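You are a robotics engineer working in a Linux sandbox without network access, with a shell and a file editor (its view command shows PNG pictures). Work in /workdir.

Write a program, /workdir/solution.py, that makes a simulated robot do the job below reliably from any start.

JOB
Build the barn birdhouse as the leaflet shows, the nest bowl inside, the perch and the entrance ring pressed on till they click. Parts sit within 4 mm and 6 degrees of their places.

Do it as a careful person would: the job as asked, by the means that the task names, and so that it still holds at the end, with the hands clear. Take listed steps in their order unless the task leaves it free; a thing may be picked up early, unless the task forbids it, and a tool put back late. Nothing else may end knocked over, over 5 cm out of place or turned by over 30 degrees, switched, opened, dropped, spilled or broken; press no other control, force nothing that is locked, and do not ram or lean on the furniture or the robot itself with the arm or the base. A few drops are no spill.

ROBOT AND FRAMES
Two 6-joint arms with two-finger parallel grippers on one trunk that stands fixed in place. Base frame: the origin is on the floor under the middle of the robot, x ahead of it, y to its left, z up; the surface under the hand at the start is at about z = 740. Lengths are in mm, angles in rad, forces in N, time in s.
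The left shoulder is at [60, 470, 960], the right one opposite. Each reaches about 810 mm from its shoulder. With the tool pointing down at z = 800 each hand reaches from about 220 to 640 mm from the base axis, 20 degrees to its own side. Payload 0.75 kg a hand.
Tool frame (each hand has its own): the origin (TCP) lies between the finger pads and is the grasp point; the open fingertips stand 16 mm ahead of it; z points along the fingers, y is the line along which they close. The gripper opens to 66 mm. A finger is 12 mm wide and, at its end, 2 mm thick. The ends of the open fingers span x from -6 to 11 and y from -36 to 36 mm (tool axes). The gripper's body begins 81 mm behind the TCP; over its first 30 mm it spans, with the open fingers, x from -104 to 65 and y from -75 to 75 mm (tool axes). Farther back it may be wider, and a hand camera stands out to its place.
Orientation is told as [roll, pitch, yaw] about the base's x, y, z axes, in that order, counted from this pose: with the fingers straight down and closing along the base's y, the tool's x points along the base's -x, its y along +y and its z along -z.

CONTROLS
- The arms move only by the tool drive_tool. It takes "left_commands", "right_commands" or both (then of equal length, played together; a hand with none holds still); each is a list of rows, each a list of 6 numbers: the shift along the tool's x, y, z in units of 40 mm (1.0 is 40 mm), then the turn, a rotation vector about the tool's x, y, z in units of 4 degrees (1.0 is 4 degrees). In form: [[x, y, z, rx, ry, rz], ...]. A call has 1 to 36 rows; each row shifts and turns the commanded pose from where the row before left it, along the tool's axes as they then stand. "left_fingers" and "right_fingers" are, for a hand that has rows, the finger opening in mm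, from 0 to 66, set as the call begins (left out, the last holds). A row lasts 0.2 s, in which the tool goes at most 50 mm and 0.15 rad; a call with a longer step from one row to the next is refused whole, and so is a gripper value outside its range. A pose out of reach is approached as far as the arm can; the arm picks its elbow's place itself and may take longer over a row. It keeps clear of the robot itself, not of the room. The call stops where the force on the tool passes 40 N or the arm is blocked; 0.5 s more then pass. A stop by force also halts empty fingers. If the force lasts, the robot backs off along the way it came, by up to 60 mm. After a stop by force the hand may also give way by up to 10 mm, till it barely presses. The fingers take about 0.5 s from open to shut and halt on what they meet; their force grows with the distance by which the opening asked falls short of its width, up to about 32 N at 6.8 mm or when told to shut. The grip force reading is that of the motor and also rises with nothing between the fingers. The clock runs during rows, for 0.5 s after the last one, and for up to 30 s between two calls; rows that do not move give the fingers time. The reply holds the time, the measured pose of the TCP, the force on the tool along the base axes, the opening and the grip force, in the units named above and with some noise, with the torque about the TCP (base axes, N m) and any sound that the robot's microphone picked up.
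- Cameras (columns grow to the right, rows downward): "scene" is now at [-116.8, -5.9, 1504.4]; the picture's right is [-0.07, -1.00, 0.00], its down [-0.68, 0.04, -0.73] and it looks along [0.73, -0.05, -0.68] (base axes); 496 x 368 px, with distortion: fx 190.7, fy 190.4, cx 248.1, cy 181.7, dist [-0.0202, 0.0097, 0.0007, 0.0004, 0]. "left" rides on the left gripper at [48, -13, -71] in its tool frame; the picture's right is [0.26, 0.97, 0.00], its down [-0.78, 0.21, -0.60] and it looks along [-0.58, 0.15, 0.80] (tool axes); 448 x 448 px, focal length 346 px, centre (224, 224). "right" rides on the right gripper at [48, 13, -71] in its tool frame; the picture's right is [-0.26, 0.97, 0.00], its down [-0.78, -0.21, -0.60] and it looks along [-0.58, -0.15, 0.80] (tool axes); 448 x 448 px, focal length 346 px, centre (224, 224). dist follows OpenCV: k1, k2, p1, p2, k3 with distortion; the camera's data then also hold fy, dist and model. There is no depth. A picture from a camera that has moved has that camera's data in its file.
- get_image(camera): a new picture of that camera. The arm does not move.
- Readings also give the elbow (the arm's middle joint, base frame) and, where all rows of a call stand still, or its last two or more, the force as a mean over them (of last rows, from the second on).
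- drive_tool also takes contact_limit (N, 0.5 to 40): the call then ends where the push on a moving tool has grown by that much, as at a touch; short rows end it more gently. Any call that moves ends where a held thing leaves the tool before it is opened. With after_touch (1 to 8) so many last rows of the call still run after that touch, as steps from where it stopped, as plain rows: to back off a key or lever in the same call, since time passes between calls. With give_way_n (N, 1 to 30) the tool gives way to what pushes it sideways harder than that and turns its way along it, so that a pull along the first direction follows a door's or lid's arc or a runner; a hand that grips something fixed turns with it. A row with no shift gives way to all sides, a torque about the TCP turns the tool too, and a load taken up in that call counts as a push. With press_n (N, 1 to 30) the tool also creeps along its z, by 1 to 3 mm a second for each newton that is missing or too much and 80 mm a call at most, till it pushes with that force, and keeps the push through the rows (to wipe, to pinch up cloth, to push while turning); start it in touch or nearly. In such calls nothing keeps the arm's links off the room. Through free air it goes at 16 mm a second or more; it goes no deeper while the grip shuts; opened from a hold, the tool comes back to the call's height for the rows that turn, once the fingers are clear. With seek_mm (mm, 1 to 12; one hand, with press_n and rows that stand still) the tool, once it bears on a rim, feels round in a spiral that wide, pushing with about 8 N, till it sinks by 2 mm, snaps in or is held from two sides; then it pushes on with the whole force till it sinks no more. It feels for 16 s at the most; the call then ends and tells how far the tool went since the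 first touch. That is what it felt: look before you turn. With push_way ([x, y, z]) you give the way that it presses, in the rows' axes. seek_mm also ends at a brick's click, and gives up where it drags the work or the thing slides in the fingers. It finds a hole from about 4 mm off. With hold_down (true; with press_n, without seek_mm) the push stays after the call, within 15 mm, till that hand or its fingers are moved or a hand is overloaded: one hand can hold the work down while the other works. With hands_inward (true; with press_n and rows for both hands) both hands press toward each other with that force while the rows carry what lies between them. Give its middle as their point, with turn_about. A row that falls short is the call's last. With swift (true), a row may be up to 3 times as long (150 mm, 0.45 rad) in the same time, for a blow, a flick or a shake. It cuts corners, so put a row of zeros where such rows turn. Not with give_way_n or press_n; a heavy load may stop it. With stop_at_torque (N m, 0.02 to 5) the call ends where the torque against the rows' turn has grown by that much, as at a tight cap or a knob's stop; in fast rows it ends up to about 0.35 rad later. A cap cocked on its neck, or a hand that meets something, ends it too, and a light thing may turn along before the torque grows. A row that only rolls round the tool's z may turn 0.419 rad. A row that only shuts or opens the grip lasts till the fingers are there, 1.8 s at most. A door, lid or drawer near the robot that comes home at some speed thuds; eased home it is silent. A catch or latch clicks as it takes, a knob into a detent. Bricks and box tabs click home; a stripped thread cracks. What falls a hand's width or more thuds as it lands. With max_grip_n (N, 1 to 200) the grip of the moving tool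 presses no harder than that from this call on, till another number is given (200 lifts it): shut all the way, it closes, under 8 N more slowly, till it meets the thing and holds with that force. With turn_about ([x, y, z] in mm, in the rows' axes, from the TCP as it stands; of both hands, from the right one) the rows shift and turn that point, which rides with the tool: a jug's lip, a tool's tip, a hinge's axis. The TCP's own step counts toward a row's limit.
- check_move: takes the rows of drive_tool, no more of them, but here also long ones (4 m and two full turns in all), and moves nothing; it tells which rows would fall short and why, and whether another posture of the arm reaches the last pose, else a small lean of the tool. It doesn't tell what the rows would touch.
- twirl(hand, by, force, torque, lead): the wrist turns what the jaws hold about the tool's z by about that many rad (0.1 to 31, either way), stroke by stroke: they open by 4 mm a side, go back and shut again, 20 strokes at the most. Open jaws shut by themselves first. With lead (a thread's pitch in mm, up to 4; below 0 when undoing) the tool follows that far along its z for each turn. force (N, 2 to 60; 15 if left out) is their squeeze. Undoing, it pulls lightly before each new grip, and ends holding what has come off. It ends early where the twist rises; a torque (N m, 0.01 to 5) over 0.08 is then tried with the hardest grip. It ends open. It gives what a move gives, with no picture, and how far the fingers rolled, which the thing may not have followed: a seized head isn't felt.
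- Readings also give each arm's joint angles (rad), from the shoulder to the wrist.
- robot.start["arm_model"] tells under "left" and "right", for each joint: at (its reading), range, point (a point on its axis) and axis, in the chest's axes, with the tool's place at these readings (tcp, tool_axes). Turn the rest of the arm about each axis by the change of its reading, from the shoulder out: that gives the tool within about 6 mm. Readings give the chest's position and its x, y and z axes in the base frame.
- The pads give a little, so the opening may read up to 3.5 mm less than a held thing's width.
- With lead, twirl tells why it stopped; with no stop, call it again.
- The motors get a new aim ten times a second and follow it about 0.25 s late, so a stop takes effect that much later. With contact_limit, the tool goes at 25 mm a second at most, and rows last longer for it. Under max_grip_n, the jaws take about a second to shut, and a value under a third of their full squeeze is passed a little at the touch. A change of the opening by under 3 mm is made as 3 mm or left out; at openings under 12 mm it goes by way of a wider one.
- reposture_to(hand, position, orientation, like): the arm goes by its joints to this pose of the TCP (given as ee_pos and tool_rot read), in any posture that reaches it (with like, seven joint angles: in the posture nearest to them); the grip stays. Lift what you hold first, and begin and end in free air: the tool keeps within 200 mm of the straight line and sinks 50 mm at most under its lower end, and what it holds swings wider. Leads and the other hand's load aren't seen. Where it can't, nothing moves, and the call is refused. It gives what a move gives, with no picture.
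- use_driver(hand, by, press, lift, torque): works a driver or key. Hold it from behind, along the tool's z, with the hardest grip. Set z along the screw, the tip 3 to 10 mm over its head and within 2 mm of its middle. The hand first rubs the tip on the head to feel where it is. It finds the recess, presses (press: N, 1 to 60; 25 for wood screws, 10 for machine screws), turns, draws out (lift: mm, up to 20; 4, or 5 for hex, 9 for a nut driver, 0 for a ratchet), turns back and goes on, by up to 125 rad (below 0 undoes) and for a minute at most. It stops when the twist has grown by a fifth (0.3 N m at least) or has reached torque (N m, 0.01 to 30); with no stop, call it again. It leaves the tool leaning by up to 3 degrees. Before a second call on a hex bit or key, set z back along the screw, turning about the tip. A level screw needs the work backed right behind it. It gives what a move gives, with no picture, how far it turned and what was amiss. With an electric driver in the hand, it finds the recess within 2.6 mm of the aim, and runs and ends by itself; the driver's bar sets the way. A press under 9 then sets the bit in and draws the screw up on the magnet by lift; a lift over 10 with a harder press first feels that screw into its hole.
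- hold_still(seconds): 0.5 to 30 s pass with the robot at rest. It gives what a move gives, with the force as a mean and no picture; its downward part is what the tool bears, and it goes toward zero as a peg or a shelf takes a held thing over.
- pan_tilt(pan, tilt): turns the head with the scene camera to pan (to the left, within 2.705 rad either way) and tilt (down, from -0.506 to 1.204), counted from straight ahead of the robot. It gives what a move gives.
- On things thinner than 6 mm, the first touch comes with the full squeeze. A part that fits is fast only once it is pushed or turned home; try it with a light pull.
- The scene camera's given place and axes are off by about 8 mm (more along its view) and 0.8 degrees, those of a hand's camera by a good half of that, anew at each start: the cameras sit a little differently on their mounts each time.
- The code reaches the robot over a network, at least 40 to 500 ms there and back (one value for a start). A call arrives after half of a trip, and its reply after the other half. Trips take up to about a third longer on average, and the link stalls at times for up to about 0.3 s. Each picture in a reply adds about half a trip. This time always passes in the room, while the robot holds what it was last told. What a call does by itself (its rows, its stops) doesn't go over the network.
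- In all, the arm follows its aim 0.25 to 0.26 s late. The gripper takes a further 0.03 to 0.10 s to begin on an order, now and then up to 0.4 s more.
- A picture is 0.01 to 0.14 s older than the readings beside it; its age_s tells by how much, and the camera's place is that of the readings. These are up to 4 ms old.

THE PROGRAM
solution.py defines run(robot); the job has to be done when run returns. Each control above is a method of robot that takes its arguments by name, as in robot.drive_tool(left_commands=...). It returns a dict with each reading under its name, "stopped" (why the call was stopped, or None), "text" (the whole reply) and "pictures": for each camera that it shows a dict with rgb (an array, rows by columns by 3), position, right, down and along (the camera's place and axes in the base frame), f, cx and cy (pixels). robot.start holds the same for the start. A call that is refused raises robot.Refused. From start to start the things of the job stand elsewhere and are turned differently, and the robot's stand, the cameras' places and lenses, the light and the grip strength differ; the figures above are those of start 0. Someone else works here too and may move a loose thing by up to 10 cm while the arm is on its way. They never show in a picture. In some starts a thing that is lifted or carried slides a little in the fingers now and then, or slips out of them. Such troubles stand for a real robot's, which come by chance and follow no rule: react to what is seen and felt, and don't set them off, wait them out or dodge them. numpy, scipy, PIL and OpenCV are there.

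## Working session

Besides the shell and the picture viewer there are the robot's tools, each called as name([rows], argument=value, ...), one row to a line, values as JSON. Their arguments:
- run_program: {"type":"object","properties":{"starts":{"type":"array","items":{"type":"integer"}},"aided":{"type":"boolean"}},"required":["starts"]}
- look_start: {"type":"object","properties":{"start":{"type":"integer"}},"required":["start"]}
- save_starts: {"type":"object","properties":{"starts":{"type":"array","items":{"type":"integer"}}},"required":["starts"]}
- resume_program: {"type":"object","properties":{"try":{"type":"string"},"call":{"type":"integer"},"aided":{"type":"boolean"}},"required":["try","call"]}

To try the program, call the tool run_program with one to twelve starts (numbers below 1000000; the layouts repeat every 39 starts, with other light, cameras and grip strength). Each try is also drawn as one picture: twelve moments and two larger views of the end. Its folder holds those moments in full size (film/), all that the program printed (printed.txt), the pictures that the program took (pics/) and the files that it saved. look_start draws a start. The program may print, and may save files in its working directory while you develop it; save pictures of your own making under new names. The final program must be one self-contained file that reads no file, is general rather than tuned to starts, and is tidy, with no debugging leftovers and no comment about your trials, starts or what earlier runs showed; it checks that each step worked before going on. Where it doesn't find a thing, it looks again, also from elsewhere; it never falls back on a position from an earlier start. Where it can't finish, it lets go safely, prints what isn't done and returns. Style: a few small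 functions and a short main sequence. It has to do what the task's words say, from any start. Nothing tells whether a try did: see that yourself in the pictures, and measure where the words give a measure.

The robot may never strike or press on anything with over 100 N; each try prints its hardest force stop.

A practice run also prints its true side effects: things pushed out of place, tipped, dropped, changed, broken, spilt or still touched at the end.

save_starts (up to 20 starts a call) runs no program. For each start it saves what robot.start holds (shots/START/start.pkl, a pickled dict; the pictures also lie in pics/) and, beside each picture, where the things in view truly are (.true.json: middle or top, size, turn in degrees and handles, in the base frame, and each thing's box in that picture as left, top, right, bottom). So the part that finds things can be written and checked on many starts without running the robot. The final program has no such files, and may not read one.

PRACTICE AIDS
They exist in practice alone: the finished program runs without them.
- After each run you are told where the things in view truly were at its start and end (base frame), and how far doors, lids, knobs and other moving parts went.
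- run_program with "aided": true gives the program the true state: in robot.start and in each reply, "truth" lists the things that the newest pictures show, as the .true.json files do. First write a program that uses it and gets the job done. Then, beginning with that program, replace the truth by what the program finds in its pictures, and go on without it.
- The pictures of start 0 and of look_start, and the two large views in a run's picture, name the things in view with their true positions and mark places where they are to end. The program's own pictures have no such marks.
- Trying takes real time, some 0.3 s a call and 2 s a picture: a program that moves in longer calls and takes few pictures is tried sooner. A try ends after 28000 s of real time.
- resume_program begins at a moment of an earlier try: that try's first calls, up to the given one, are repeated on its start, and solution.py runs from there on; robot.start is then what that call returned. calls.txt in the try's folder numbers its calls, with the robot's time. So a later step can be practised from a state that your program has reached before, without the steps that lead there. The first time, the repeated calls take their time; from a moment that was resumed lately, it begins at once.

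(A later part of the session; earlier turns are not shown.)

```bash
cd /workdir; ls -la; wc -l *.py
```

```text
total 80
drwxr-xr-x  8 agent agent 4096 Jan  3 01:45 .
drwxr-xr-x 22 root  root  4096 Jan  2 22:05 ..
drwxr-xr-x  2 agent agent 4096 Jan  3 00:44 __pycache__
-rw-r--r--  1 agent agent 3058 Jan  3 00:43 dev.py
-rw-r--r--  1 agent agent 1462 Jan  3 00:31 kin.py
-rw-r--r--  1 agent agent 2070 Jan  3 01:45 ld.py
drwxr-xr-x  2 agent agent 4096 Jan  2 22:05 pics
drwxr-xr-x  8 agent agent 4096 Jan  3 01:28 runs
-rw-r--r--  1 agent agent 4334 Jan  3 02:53 shapes0.py
drwxr-xr-x 41 agent agent 4096 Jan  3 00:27 shots
-rw-r--r--  1 agent agent 1904 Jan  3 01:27 solution.py
drwxr-xr-x  3 agent agent 4096 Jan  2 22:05 start0
-rw-r--r--  1 agent agent 1113 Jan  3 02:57 t1.py
-rw-r--r--  1 agent agent  385 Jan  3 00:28 tab.py
-rw-r--r--  1 agent agent  755 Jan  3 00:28 up.py
drwxr-xr-x  2 agent agent 4096 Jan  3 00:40 v
-rw-r--r--  1 agent agent 7826 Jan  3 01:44 vis0.py
   55 dev.py
   27 kin.py
   34 ld.py
   58 shapes0.py
   29 solution.py
   21 t1.py
    8 tab.py
   19 up.py
  124 vis0.py
  375 total
```

```bash
cd /workdir; cat kin.py dev.py vis0.py shapes0.py ld.py
```

```text
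import numpy as np
from scipy.spatial.transform import Rotation as Rot
DOWN=np.diag([-1.,1,-1])
def T(R=np.eye(3),p=(0,0,0)):
    M=np.eye(4);M[:3,:3]=R;M[:3,3]=p;return M
def rot(ax,a):
    c,s=np.cos(a),np.sin(a)
    return np.array({'x':[[1,0,0],[0,c,-s],[0,s,c]],'y':[[c,0,s],[0,1,0],[-s,0,c]],'z':[[c,-s,0],[s,c,0],[0,0,1]]}[ax],float)
def ori(yaw,pitch=0,roll=0): return Rot.from_euler('xyz',np.radians([roll,pitch,yaw])).as_matrix()@DOWN
def rpose(r,h): return T(Rot.from_euler('xyz',r[h+'_tool_rot']).as_matrix()@DOWN,r[h+'_ee_pos'])
def rv(R): return Rot.from_matrix(R[:3,:3]).as_rotvec()
UP,FORE,HAND=305.94,300.0,199.7
SH={'left':np.array([60,470,959.9]),'right':np.array([60,-470,959.9])}
# own joints: heading, upper arm from vertical, elbow bend, forearm roll, wrist bend, tool roll
def fk(h,q):
    A=rot('z',q[0])@rot('y',q[1]); e=SH[h]+A[:,2]*UP
    B=A@rot('y',q[2]); w=e+B[:,2]*FORE
    C=B@rot('z',q[3])@rot('y',q[4])@rot('z',q[5])
    return T(C,w+C[:,2]*HAND)
def ik(h,M,flip=False):
    w=M[:3,3]-M[:3,2]*HAND-SH[h]; d=np.linalg.norm(w)
    c=np.clip((d*d-UP*UP-FORE*FORE)/(2*UP*FORE),-1,1); q2=np.arccos(c)
    q0=np.arctan2(w[1],w[0]); q1=np.arctan2(np.hypot(w[0],w[1]),w[2])-np.arctan2(FORE*np.sin(q2),UP+FORE*c)
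    N=(rot('z',q0)@rot('y',q1+q2)).T@M[:3,:3]
    s=-1 if flip else 1
    q4=s*np.arccos(np.clip(N[2,2],-1,1)); q3=np.arctan2(s*N[1,2],s*N[0,2]); q5=np.arctan2(s*N[2,1],-s*N[2,0])
    return np.array([q0,q1,q2,q3,q4,q5]),d
import sys,pickle,time
from kin import *
np.set_printoptions(precision=2,suppress=True,linewidth=170)
LOG=[]
class Arm:
    def __init__(s,robot,h):
        s.robot,s.h=robot,h; s.take(robot.start); s.cmd=s.pose.copy()
    def take(s,r):
        s.r=r; s.pose=rpose(r,s.h); s.force=np.array(r[s.h+'_ft_force']); s.width=r[s.h+'_gripper_width']
    def rows(s,poses):
        out=[];c=s.cmd
        for P in poses:
            D=np.linalg.inv(c)@P; out.append([float(v) for v in np.r_[D[:3,3]/40,np.degrees(rv(D))/4]]); c=P
        return out
    def path(s,poses,fingers=None,**kw):
        for i in range(0,len(poses),36):
            if fingers is not None: kw[s.h+'_fingers']=fingers
            r=s.robot.drive_tool(**{s.h+'_commands':s.rows(poses[i:i+36])},**kw)
            s.cmd=poses[i:i+36][-1].copy(); s.take(r)
            LOG.append(('move',s.h,s.cmd.copy(),{k:v for k,v in r.items() if k!='pictures'}))
            if r['stopped']: print('STOP',r['stopped']); break
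        return r
    def line(s,P,step=30,hold=0,**kw):
        a=s.cmd; w=rv(a[:3,:3].T@P[:3,:3]); d=P[:3,3]-a[:3,3]
        n=int(max(1,np.ceil(np.linalg.norm(d)/step),np.ceil(np.linalg.norm(w)/(step/250))))
        return s.path([T(a[:3,:3]@Rot.from_rotvec(w*k/n).as_matrix(),a[:3,3]+d*k/n) for k in range(1,n+1)]+[P]*hold,**kw)
    def joint(s,P,**kw):
        q0,_=ik(s.h,s.cmd);q1,d=ik(s.h,P); assert d<593,d
        n=int(max(1,np.ceil(np.abs(q1-q0).max()/0.06)))
        return s.path([fk(s.h,q0+(q1-q0)*k/n) for k in range(1,n+1)],**kw)
    def pic(s,cam=None):
        r=s.robot.get_image(camera=cam or s.h); p=r['pictures'][cam or s.h]
        LOG.append(('pic',cam or s.h,p,s.r['text'],r.get('truth'))); return p
def save(): pickle.dump(LOG,open('log.pkl','wb'))
CAM={'left':T(np.array([[.257,-.776,-.577],[.966,.206,.153],[0,-.597,.802]]),[48.7,-12.9,-70.5]),'right':T(np.array([[-.256,-.776,-.577],[.966,-.206,-.153],[0,-.597,.802]]),[47.4,12.9,-69.5])}
def aim(h,target,dist,az,el,px=(224,150)):
    """tool pose: camera at dist from target, looking along az/el(deg below horizon), target at pixel px; tool x upward/back"""
    a,e=np.radians([az,el]); v=np.array([np.cos(a)*np.cos(e),np.sin(a)*np.cos(e),-np.sin(e)])
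    C=CAM[h]; ray=C[:3,:3]@np.array([(px[0]-224)/346,(px[1]-224)/346,1]); ray/=np.linalg.norm(ray)
    side=np.array([-np.sin(a),np.cos(a),0])
    R=Rot.align_vectors([v,side],[ray,[0,1,0]],weights=[1e4,1])[0].as_matrix()
    return T(R,np.array(target)-v*dist-R@C[:3,3])
def settle(A,P,n=2):
    for i in range(n):
        Q=A.cmd.copy(); Q[:3,3]+=P[:3,3]-A.pose[:3,3]; A.line(Q)
def near(A,yaws,p,pitch=0):
    best=None
    for y in yaws:
        for lean in (0,10,20,30):
            d=np.array(p)[:2]-SH[A.h][:2]; d/=np.linalg.norm(d)
            R=ori(y); ax=R[:,1]*np.sign(np.cross([0,0,-1],[*d,0])@R[:,1]+1e-9)
            P=T(Rot.from_rotvec(ax*np.radians(lean)).as_matrix()@R,p); Q=P.copy(); Q[2,3]+=70
            q,dd=ik(A.h,Q); c=abs(q[5])+lean*.1+100*(dd>585)
            if best is None or c<best[0]: best=(c,P)
    return best[1]
"""dev measuring tools: shapes, rendering, plain edge fit"""
import cv2,numpy as np
from kin import *
from scipy.optimize import least_squares
inv=np.linalg.inv
def ap(M,p): return np.asarray(p,float)@M[:3,:3].T+M[:3,3]
def ex(d): return T(Rot.from_rotvec(d[3:6]).as_matrix(),d[:3])
def lg(M): return np.r_[M[:3,3],rv(M)]
def rect(w,h,x=0,y=0): return np.array([[-w,-h],[w,-h],[w,h],[-w,h]])/2+[x,y]
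def circ(r,x=0,y=0,n=32):
    a=np.arange(n)*2*np.pi/n; return np.c_[x+r*np.cos(a),y+r*np.sin(a)]
def at(o,z): return np.c_[o,np.full(len(o),float(z))]
class Shape:
    def __init__(s): s.faces=[];s.edges=[]
    def face(s,loops,col,M=np.eye(4),lines=True):
        loops=[ap(M,l) for l in loops]; s.faces.append((loops,col))
        if lines:
            for l in loops: s.edges+=[(a,b,None) for a,b in zip(l,np.roll(l,-1,0))]
    def wall(s,a,b,col,M=np.eye(4)):
        a,b=ap(M,a),ap(M,b); n=len(a)
        for i in range(n):
            j=(i+1)%n; s.faces.append(([np.array([a[i],a[j],b[j],b[i]])],col))
            u,v=a[i]-a[i-1],a[j]-a[i]; smooth=u@v>0.9*np.linalg.norm(u)*np.linalg.norm(v)
            nn=np.cross(u+v,b[i]-a[i])
            s.edges.append((a[i],b[i],nn/np.linalg.norm(nn) if smooth else None))
    def prism(s,o,z0,z1,col,side=None,M=np.eye(4),holes=(),top=None):
        top=o if top is None else top
        s.face([at(o,z0)]+[at(h,z0) for h in holes],col,M); s.face([at(top,z1)]+[at(h,z1) for h in holes],col,M)
        s.wall(at(o,z0),at(top,z1),side or col,M)
        for h in holes: s.wall(at(h,z0),at(h,z1),side or col,M)
        return s
    def samples(s,counts=None,step=2.5):
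        if counts is None: counts=[max(1,int(np.linalg.norm(b-a)/step)) for a,b,_ in s.edges]
        P=[];D=[];N=[]
        for (a,b,n),k in zip(s.edges,counts):
            P.append(a+np.outer((np.arange(k)+.5)/k,b-a)); D.append(np.tile((b-a)/np.linalg.norm(b-a),(k,1))); N.append(np.tile(np.zeros(3) if n is None else n,(k,1)))
        return np.vstack(P),np.vstack(D),np.vstack(N),counts
F,C0=345.8,223.5
def proj(p): return p[...,:2]/p[...,2:]*F+C0
def cam(p): 
    R=np.c_[p['right'],p['down'],p['along']]; return T(Rot.from_matrix(R).as_matrix(),p['position'])
def render(items):
    Z=np.zeros((448,448),np.float32); I=np.full((448,448),-1,np.int16); cols=[]
    for sh,M in items:
        for loops,col in sh.faces:
            L=[ap(M,l) for l in loops]
            if L[0][:,2].min()<5: continue
            uv=[proj(l) for l in L]; lo=np.maximum(np.floor(uv[0].min(0)),0).astype(int); hi=np.minimum(np.ceil(uv[0].max(0))+1,448).astype(int)
            if (hi<=lo).any(): continue
            n=np.cross(L[0],np.roll(L[0],-1,0)).sum(0); d=n@L[0][0]
            if abs(d)<1e-6: continue
            m=np.zeros((hi-lo)[::-1],np.uint8); cv2.fillPoly(m,[np.int32((u-lo)*16) for u in uv],1,shift=4)
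            w=(n[0]*(np.arange(lo[0],hi[0])-C0)[None]/F+n[1]*(np.arange(lo[1],hi[1])-C0)[:,None]/F+n[2])/d
            w=np.clip(w,1/L[0][:,2].max(),1/L[0][:,2].min())
            z=Z[lo[1]:hi[1],lo[0]:hi[0]]; k=(m>0)&(w>z); z[k]=w[k]; I[lo[1]:hi[1],lo[0]:hi[0]][k]=len(cols); cols.append(col)
    return Z,I,cols
def visible(P,D,N,M,Z,mask=None):
    p=ap(M,P); uv=proj(p); ok=(p[:,2]>5)&(uv>3).all(1)&(uv<444).all(1)
    ij=np.clip(np.round(uv).astype(int),0,447); Zm=cv2.erode(Z,np.ones((3,3),np.uint8))
    ok&=Zm[ij[:,1],ij[:,0]]<1/np.maximum(p[:,2]-0.7,1)
    ok&=np.abs(((N@M[:3,:3].T)*p).sum(1))/np.linalg.norm(p,axis=1)<0.1
    if mask is not None: ok&=~mask[ij[:,1],ij[:,0]]
    t=proj(ap(M,P+D*.1))-uv; l=np.linalg.norm(t,axis=1); ok&=l>0.02; t/=l[:,None]+1e-9
    return ok,uv,np.c_[-t[:,1],t[:,0]]
def search(img,uv,n,R,thr=2.5):
    ts=np.arange(-R-1,R+1.01,.5); pr=0
    for o in (-1,0,1):
        xy=(uv[:,None]+n[:,None]*ts[None,:,None]+o*n[:,None,::-1]*[1,-1]).astype(np.float32)
        pr=pr+cv2.remap(img,xy[...,0],xy[...,1],cv2.INTER_CUBIC,borderMode=cv2.BORDER_REPLICATE)/3
    g=np.linalg.norm(pr[:,2:]-pr[:,:-2],axis=2); t=ts[1:-1]
    pk=(g[:,1:-1]>=g[:,2:])&(g[:,1:-1]>g[:,:-2]); sc=pk*np.minimum(g[:,1:-1],25)*np.exp(-.5*(t[1:-1]/(R*.6))**2)
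    k=sc.argmax(1)+1; i=np.arange(len(k)); a,b,c=g[i,k-1],g[i,k],g[i,k+1]
    return t[k]+.25*(a-c)/np.minimum(a-2*b+c,-1e-6),(sc.max(1)>0)&(b>thr)
def fingermask(rgb):
    m=(cv2.blur(rgb,(3,3)).max(2)<48).astype(np.uint8); m=cv2.morphologyEx(m,cv2.MORPH_OPEN,np.ones((9,9),np.uint8))
    n,l=cv2.connectedComponents(m); keep=np.unique(np.r_[l[-1],l[200:,0],l[200:,-1]]); m=np.isin(l,keep[keep>0]).astype(np.uint8)
    return cv2.dilate(m,np.ones((9,9),np.uint8))>0
def corr(p,sh,M,R,S=None,others=(),mask=True):
    P,D,N,_=S or sh.samples()
    if 'f32' not in p: p['f32']=((p['rgb']/255.)**2.2*255).astype(np.float32); p['fm']=fingermask(p['rgb'])
    ok,uv,n=visible(P,D,N,M,render([(sh,M)]+list(others))[0],p['fm'] if mask else None)
    idx=np.where(ok)[0]; t,g=search(p['f32'],uv[idx],n[idx],R); idx=idx[g]
    return idx,uv[idx]+n[idx]*t[g][:,None],n[idx]
def fit(p,sh,M,Rs=(20,12,6,3,2),prior=None,mask=True):
    S=sh.samples();M0=M
    for R in Rs:
        idx,q,n=corr(p,sh,M,R,S,mask=mask)
        def f(d):
            r=((proj(ap(M@ex(d),S[0][idx]))-q)*n).sum(1)
            return r if prior is None else np.r_[r,lg(inv(M0)@M@ex(d))/prior]
        o=least_squares(f,np.zeros(6),loss='cauchy',f_scale=max(R/6,.3),x_scale=[1,1,1,.01,.01,.01]); M=M@ex(o.x)
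    return M,np.median(np.abs(o.fun)),len(idx)
def bundle(pics,Ms,make,par,free,Rs=(4,3,2,2),mask=True):
    par=dict(par);Ms=list(Ms)
    for R in Rs:
        sh=make(**par);S=sh.samples();cs=[corr(p,sh,M,R,S,mask=mask) for p,M in zip(pics,Ms)]
        x0=np.array([par[k] for k in free],float)
        B=np.stack([(make(**{**par,k:par[k]+.01}).samples(S[3])[0]-S[0])/.01 for k in free],-1)
        def f(x):
            P=S[0]+B@x[:len(free)]
            return np.concatenate([((proj(ap(M@ex(x[len(free)+6*i:][:6]),P[idx]))-q)*n).sum(1) for i,(M,(idx,q,n)) in enumerate(zip(Ms,cs))]+[x[:len(free)]*.2])
        o=least_squares(f,np.zeros(len(free)+6*len(Ms)),loss='cauchy',f_scale=max(R/6,.3),x_scale='jac',max_nfev=15)
        par.update(zip(free,(x0+o.x[:len(free)]).round(2).tolist())); Ms=[M@ex(o.x[len(free)+6*i:][:6]) for i,M in enumerate(Ms)]
    print({k:par[k] for k in free},'med',np.median(np.abs(o.fun)).round(3)); return par,Ms
def draw(p,items,k=2,rot180=True,crop=None):
    im=cv2.resize(p['rgb'][...,::-1],None,fx=k,fy=k,interpolation=cv2.INTER_CUBIC); Z=render(items)[0]
    for sh,M in items:
        P,D,N,_=sh.samples(step=1.5); ok,uv,_=visible(P,D,N,M,Z)
        for u in uv[ok]: cv2.circle(im,tuple(np.int32(((u+.5)*k-.5)*16)),12,(255,255,0),-1,shift=4)
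    if crop is not None: im=im[crop[1]*k:crop[3]*k,crop[0]*k:crop[2]*k]
    return im[::-1,::-1] if rot180 else im
def montage(ims,cols,out='v/a.png'):
    h=max(i.shape[0] for i in ims);w=max(i.shape[1] for i in ims); o=np.zeros((-(-len(ims)//cols)*h,cols*w,3),np.uint8)
    for k,i in enumerate(ims): o[k//cols*h:k//cols*h+i.shape[0],k%cols*w:k%cols*w+i.shape[1]]=i
    cv2.imwrite(out,o)
def floor(cy=10,iw=100,ih=100,gl=72,gw=8.6,wl=56,ww=8.6,r=22,pw=32,gy=54,wx=54,dep=14,hd=14,W=160,H=180):
    s=Shape(); slots=[rect(gl,gw,0,cy+k*gy) for k in(-1,1)]+[rect(ww,wl,k*wx,cy) for k in(-1,1)]
    s.face([at(rect(W,H),0)]+[at(o,0) for o in slots+[circ(r,0,cy)]],'green'); s.wall(at(rect(W,H),0),at(rect(W,H),-26),'wood'); s.face([at(rect(W,H),-26)],'wood')
    for o in slots: s.wall(at(o,0),at(o,-dep),'dark'); s.face([at(o,-dep)],'dark')
    s.wall(at(circ(r,0,cy),0),at(circ(r,0,cy),-hd),'dark'); s.face([at(circ(r,0,cy),-hd)],'wood')
    s.face([at(rect(iw,ih,0,cy),.1),at(circ(r,0,cy),.1)],'wood'); a=cy-gy-gw/2
    s.face([at(rect(pw,90+a,0,(a-90)/2),.1)],'wood')
    return s
FP=dict(cy=10,iw=100,ih=100,gl=72,gw=8.6,wl=56,ww=8.6,r=22,pw=32,gy=54,wx=54,dep=14,hd=14,W=160,H=180)
from vis0 import *
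UPR=T(np.array([[1,0,0],[0,0,-1],[0,1,0.]]))   # outline (x,y)->(x,z); extrusion z -> -y (front)
def mirror(h): h=np.array(h,float); return np.vstack([h,(h*[-1,1])[::-1]])
def both(s,o,col,t,holes=(),e=.05):
    for k in(-1,1): s.face([at(o,k*(t/2+e))]+[at(h,k*(t/2+e)) for h in holes],col,UPR)
def wall(w=49.5,h=104,tw=28,td=12,t=8,trim=5,wz=60,ww=36,pane=14,po=8):
    s=Shape().prism(mirror([(tw-1,-td),(tw,1-td),(tw,0),(w,0),(w,h)]),-t/2,t/2,'red','white',UPR)
    for k in(-1,1): both(s,rect(trim,h,k*(w-trim/2),h/2),'white',t)
    both(s,rect(ww,ww,0,wz),'white',t)
    for a in(-1,1):
        for b in(-1,1): both(s,rect(pane,pane,a*po,wz+b*po),'navy',t,e=.1)
    return s
WP=dict(w=49.5,h=104,tw=28,td=12,t=8,trim=5,wz=60,ww=36,pane=14,po=8)
def gable(w=58,h=106,tw=36,td=12,t=8,trim=5,ang=30,nw=7.5,nz=123,s0=17,s1=31,th=11,front=0,hz=87,hr=14,cr=17,ch=6,pz=45,pr=3.2,ph=9,trimh=104):
    a=np.radians(ang); u=np.array([-np.cos(a),np.sin(a)]); n=np.array([np.sin(a),np.cos(a)]); e=np.array([w,h])
    o=mirror([(tw-1,-td),(tw,1-td),(tw,0),(w,0),e,e+u*s0,e+u*s0+n*(th-1),e+u*(s0+1)+n*th,e+u*(s1-1)+n*th,e+u*s1+n*(th-1),e+u*s1,(nw,h+(w-nw)*np.tan(a)),(nw,nz)])
    s=Shape().prism(o,-t/2,t/2,'red','white',UPR,holes=[circ(hr,0,hz)] if front else ())
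    for k in(-1,1): both(s,rect(trim,trimh,k*(w-trim/2),trimh/2),'white',t)
    if front:
        s.prism(circ(cr,0,hz),t/2+.01,t/2+ch,'wood',None,UPR,holes=[circ(hr,0,hz)]); s.prism(circ(pr,0,pz),t/2+.01,t/2+ph,'wood',None,UPR)
    return s
GP=dict(w=58,h=106,tw=36,td=12,t=8,trim=5,ang=30,nw=7.5,nz=123,s0=17,s1=31,th=11,front=0,hz=87,hr=14,cr=17,ch=6,pz=45,pr=3.2,ph=9,trimh=104)
def panel(L=152,W=74,t=8,hx=54,hz=4,hl=10,hw=16):
    return Shape().prism(rect(L,W),-t/2,t/2,'navy',None,UPR,holes=[rect(hl,hw,k*hx,hz) for k in(-1,1)])
PP=dict(L=152,W=74,t=8,hx=54,hz=4,hl=10,hw=16)
def cupola(w=28,h=28,pw=10,ph=7,sw=10.6,sd=11,c=.8):
    s=Shape(); s.face([at(rect(w,w),0),at(rect(sw,sw),0)],'white'); s.face([at(rect(w,w),h)],'white'); s.wall(at(rect(w,w),0),at(rect(w,w),h),'white')
    s.wall(at(rect(sw,sw),0),at(rect(sw,sw),sd),'white'); s.face([at(rect(sw,sw),sd)],'white')
    return s.prism(rect(pw,pw),h,h+ph,'wood')
CP=dict(w=28,h=28,pw=10,ph=7,sw=10.6,sd=11)
def hat(w=38,h=8,uw=26,H=24,sl=13,sb=6.6,sd=11,sw=10.6,bd=8):
    s=Shape(); s.face([at(rect(w,w),0),at(rect(sw,sw),0)],'teal'); s.face([at(rect(w,w),h)],'teal'); s.wall(at(rect(w,w),0),at(rect(w,w),h),'teal')
    s.wall(at(rect(sw,sw),0),at(rect(sw,sw),bd),'teal'); s.face([at(rect(sw,sw),bd)],'teal')
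    s.wall(at(rect(uw,uw),h),at(rect(uw,uw),H),'teal'); s.face([at(rect(uw,uw),h+.01)],'teal'); s.face([at(rect(uw,uw),H),at(rect(sl,sb),H)],'teal')
    s.wall(at(rect(sl,sb),H),at(rect(sl,sb),H-sd),'teal'); s.face([at(rect(sl,sb),H-sd)],'teal')
    return s
HP=dict(w=38,h=8,uw=26,H=24,sl=13,sb=6.6,sd=11,sw=10.6,bd=8)
def beam(L=152,w=14,h=24,kl=98,kh=5,kw=14,pw=10,ph=10):
    return Shape().prism(rect(w,L),0,h,'white').prism(rect(kw,kl),-kh,0,'white').prism(rect(pw,pw),h,h+ph,'wood')
BP=dict(L=152,w=14,h=24,kl=98,kh=5,kw=14,pw=10,ph=10)
def ring(R=24,r=17.3,h=12): return Shape().prism(circ(R),0,h,'white',holes=[circ(r)])
RP=dict(R=24,r=17.3,h=12)
def perch(R=6.5,r=3.3,L=36,c=1.5,c2=1.5,d=10):
    s=Shape(); s.face([at(circ(R),0),at(circ(r),0)],'y'); s.wall(at(circ(R),0),at(circ(R),L-c),'y'); s.wall(at(circ(R),L-c),at(circ(R-c2),L),'y'); s.face([at(circ(R-c2),L)],'y'); return s
QP=dict(R=6.5,r=3.3,L=36,c=1.5,c2=1.5)
def bowl(R=26.5,r=22,h=34,z1=13,t=2.5):
    s=Shape(); s.face([at(circ(r),0)],'b'); s.wall(at(circ(r),0),at(circ(r),z1),'b'); s.wall(at(circ(r),z1),at(circ(R),h),'b'); s.face([at(circ(R),h),at(circ(R-t),h)],'b'); return s
OP=dict(R=26.5,r=22,h=34,z1=13,t=2.5)
def fingers(op,xa=-4,xb=8,zt=16,a=23,b=14,t0=2,k=.25,bar=10,Z=-35,lean=0,y0=0):
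    s=Shape(); ta,tb=np.tan(np.radians([a,b])); L=zt-Z
    for sg in(-1,1):
        P=lambda x,z,out:(x,sg*(op/2+y0+lean*(zt-z)+out*(t0+k*(zt-z))),z)
        zi=zt-(2*bar-(xb-xa))/(ta+tb)
        o=[(xa,zt),(xb,zt),(xb+tb*L,Z),(xb+tb*L-bar,Z),(xb+tb*(zt-zi)-bar,zi),(xa-ta*L+bar,Z),(xa-ta*L,Z)]
        i,u=np.array([P(x,z,0) for x,z in o]),np.array([P(x,z,1) for x,z in o])
        s.face([i],'k'); s.face([u],'k'); s.wall(i,u,'k')
    return s
NP=dict(xa=-4,xb=8,zt=16,a=23,b=14,t0=2,k=.25,bar=10,lean=0,y0=0)
import pickle
from dev import *
from vis0 import *
def groups(run):
    G={};cur=[]
    for l in pickle.load(open(f'runs/{run}/log.pkl','rb')):
        if l[0]=='pic': l[2]['text']=l[3]; l[2]['cam']=l[1]; cur.append(l[2])
        if l[0]=='name': G[l[1]]=cur;cur=[]
    return G
K=np.array([[F,0,C0],[0,F,C0],[0,0,1]])
def pnp(tile,obj,off=(50,110)):
    uv=447-(np.array(tile,float)+off); obj=np.array(obj,float)
    ok,r,t=cv2.solvePnP(obj,uv,K,None,flags=cv2.SOLVEPNP_SQPNP); r,t=cv2.solvePnPRefineLM(obj,uv,K,None,r,t)
    return T(cv2.Rodrigues(r)[0],t.ravel())
def rectify(p,M,x0,x1,y0,y1,k,g=10,z=0,gam=.8):
    X,Y=np.meshgrid(np.arange(x0,x1,1/k),np.arange(y1,y0,-1/k)); uv=proj(ap(M,np.dstack([X,Y,X*0+z]))).astype(np.float32)
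    o=(255*(cv2.remap(p['rgb'][...,::-1],uv[...,0],uv[...,1],cv2.INTER_CUBIC)/255.)**gam).astype(np.uint8); o2=o.copy()
    for x in range(int(np.ceil(x0/g))*g,int(x1),g):
        cv2.line(o2,(int((x-x0)*k),0),(int((x-x0)*k),9999),(255,255,0),1); cv2.putText(o,str(x),(int((x-x0)*k),12),0,.4,(255,0,0))
    for y in range(int(np.ceil(y0/g))*g,int(y1),g):
        cv2.line(o2,(0,int((y1-y)*k)),(9999,int((y1-y)*k)),(255,255,0),1); cv2.putText(o,str(y),(0,int((y1-y)*k)),0,.4,(255,0,0))
    return cv2.addWeighted(o,.7,o2,.3,0)
def toolpose(p,h):
    return rpose({k.split(':')[0]:eval(k.split(':')[1]) for k in p['text'].split('\n') if '_ee_pos' in k or 'tool_rot' in k},h)
def darkmask(p,thr=75):
    im=cv2.blur(p['rgb'],(3,3)).astype(int); m=((im.max(2)<thr)&(im.max(2)-im.min(2)<22)).astype(np.uint8)
    m=cv2.morphologyEx(m,cv2.MORPH_OPEN,np.ones((5,5),np.uint8))
    p['f32']=((p['rgb']/255.)**2.2*255).astype(np.float32); p['fm']=cv2.dilate(m,np.ones((7,7),np.uint8))>0
def chain(ps,M0,h,sh,Rs=(16,12,8,5,3,2),thr=75):
    G=inv(toolpose(ps[0],h))@cam(ps[0])@M0; out=[]
    for p in ps:
        darkmask(p,thr); M,e,n=fit(p,sh,inv(cam(p))@toolpose(p,h)@G,Rs=Rs,prior=np.array([10,10,10,.03,.03,.03])/3); out.append(M); print(round(e,2),n,end=' | ')
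        if p is ps[0]: G=inv(toolpose(p,h))@cam(p)@M
    print(); return out
```

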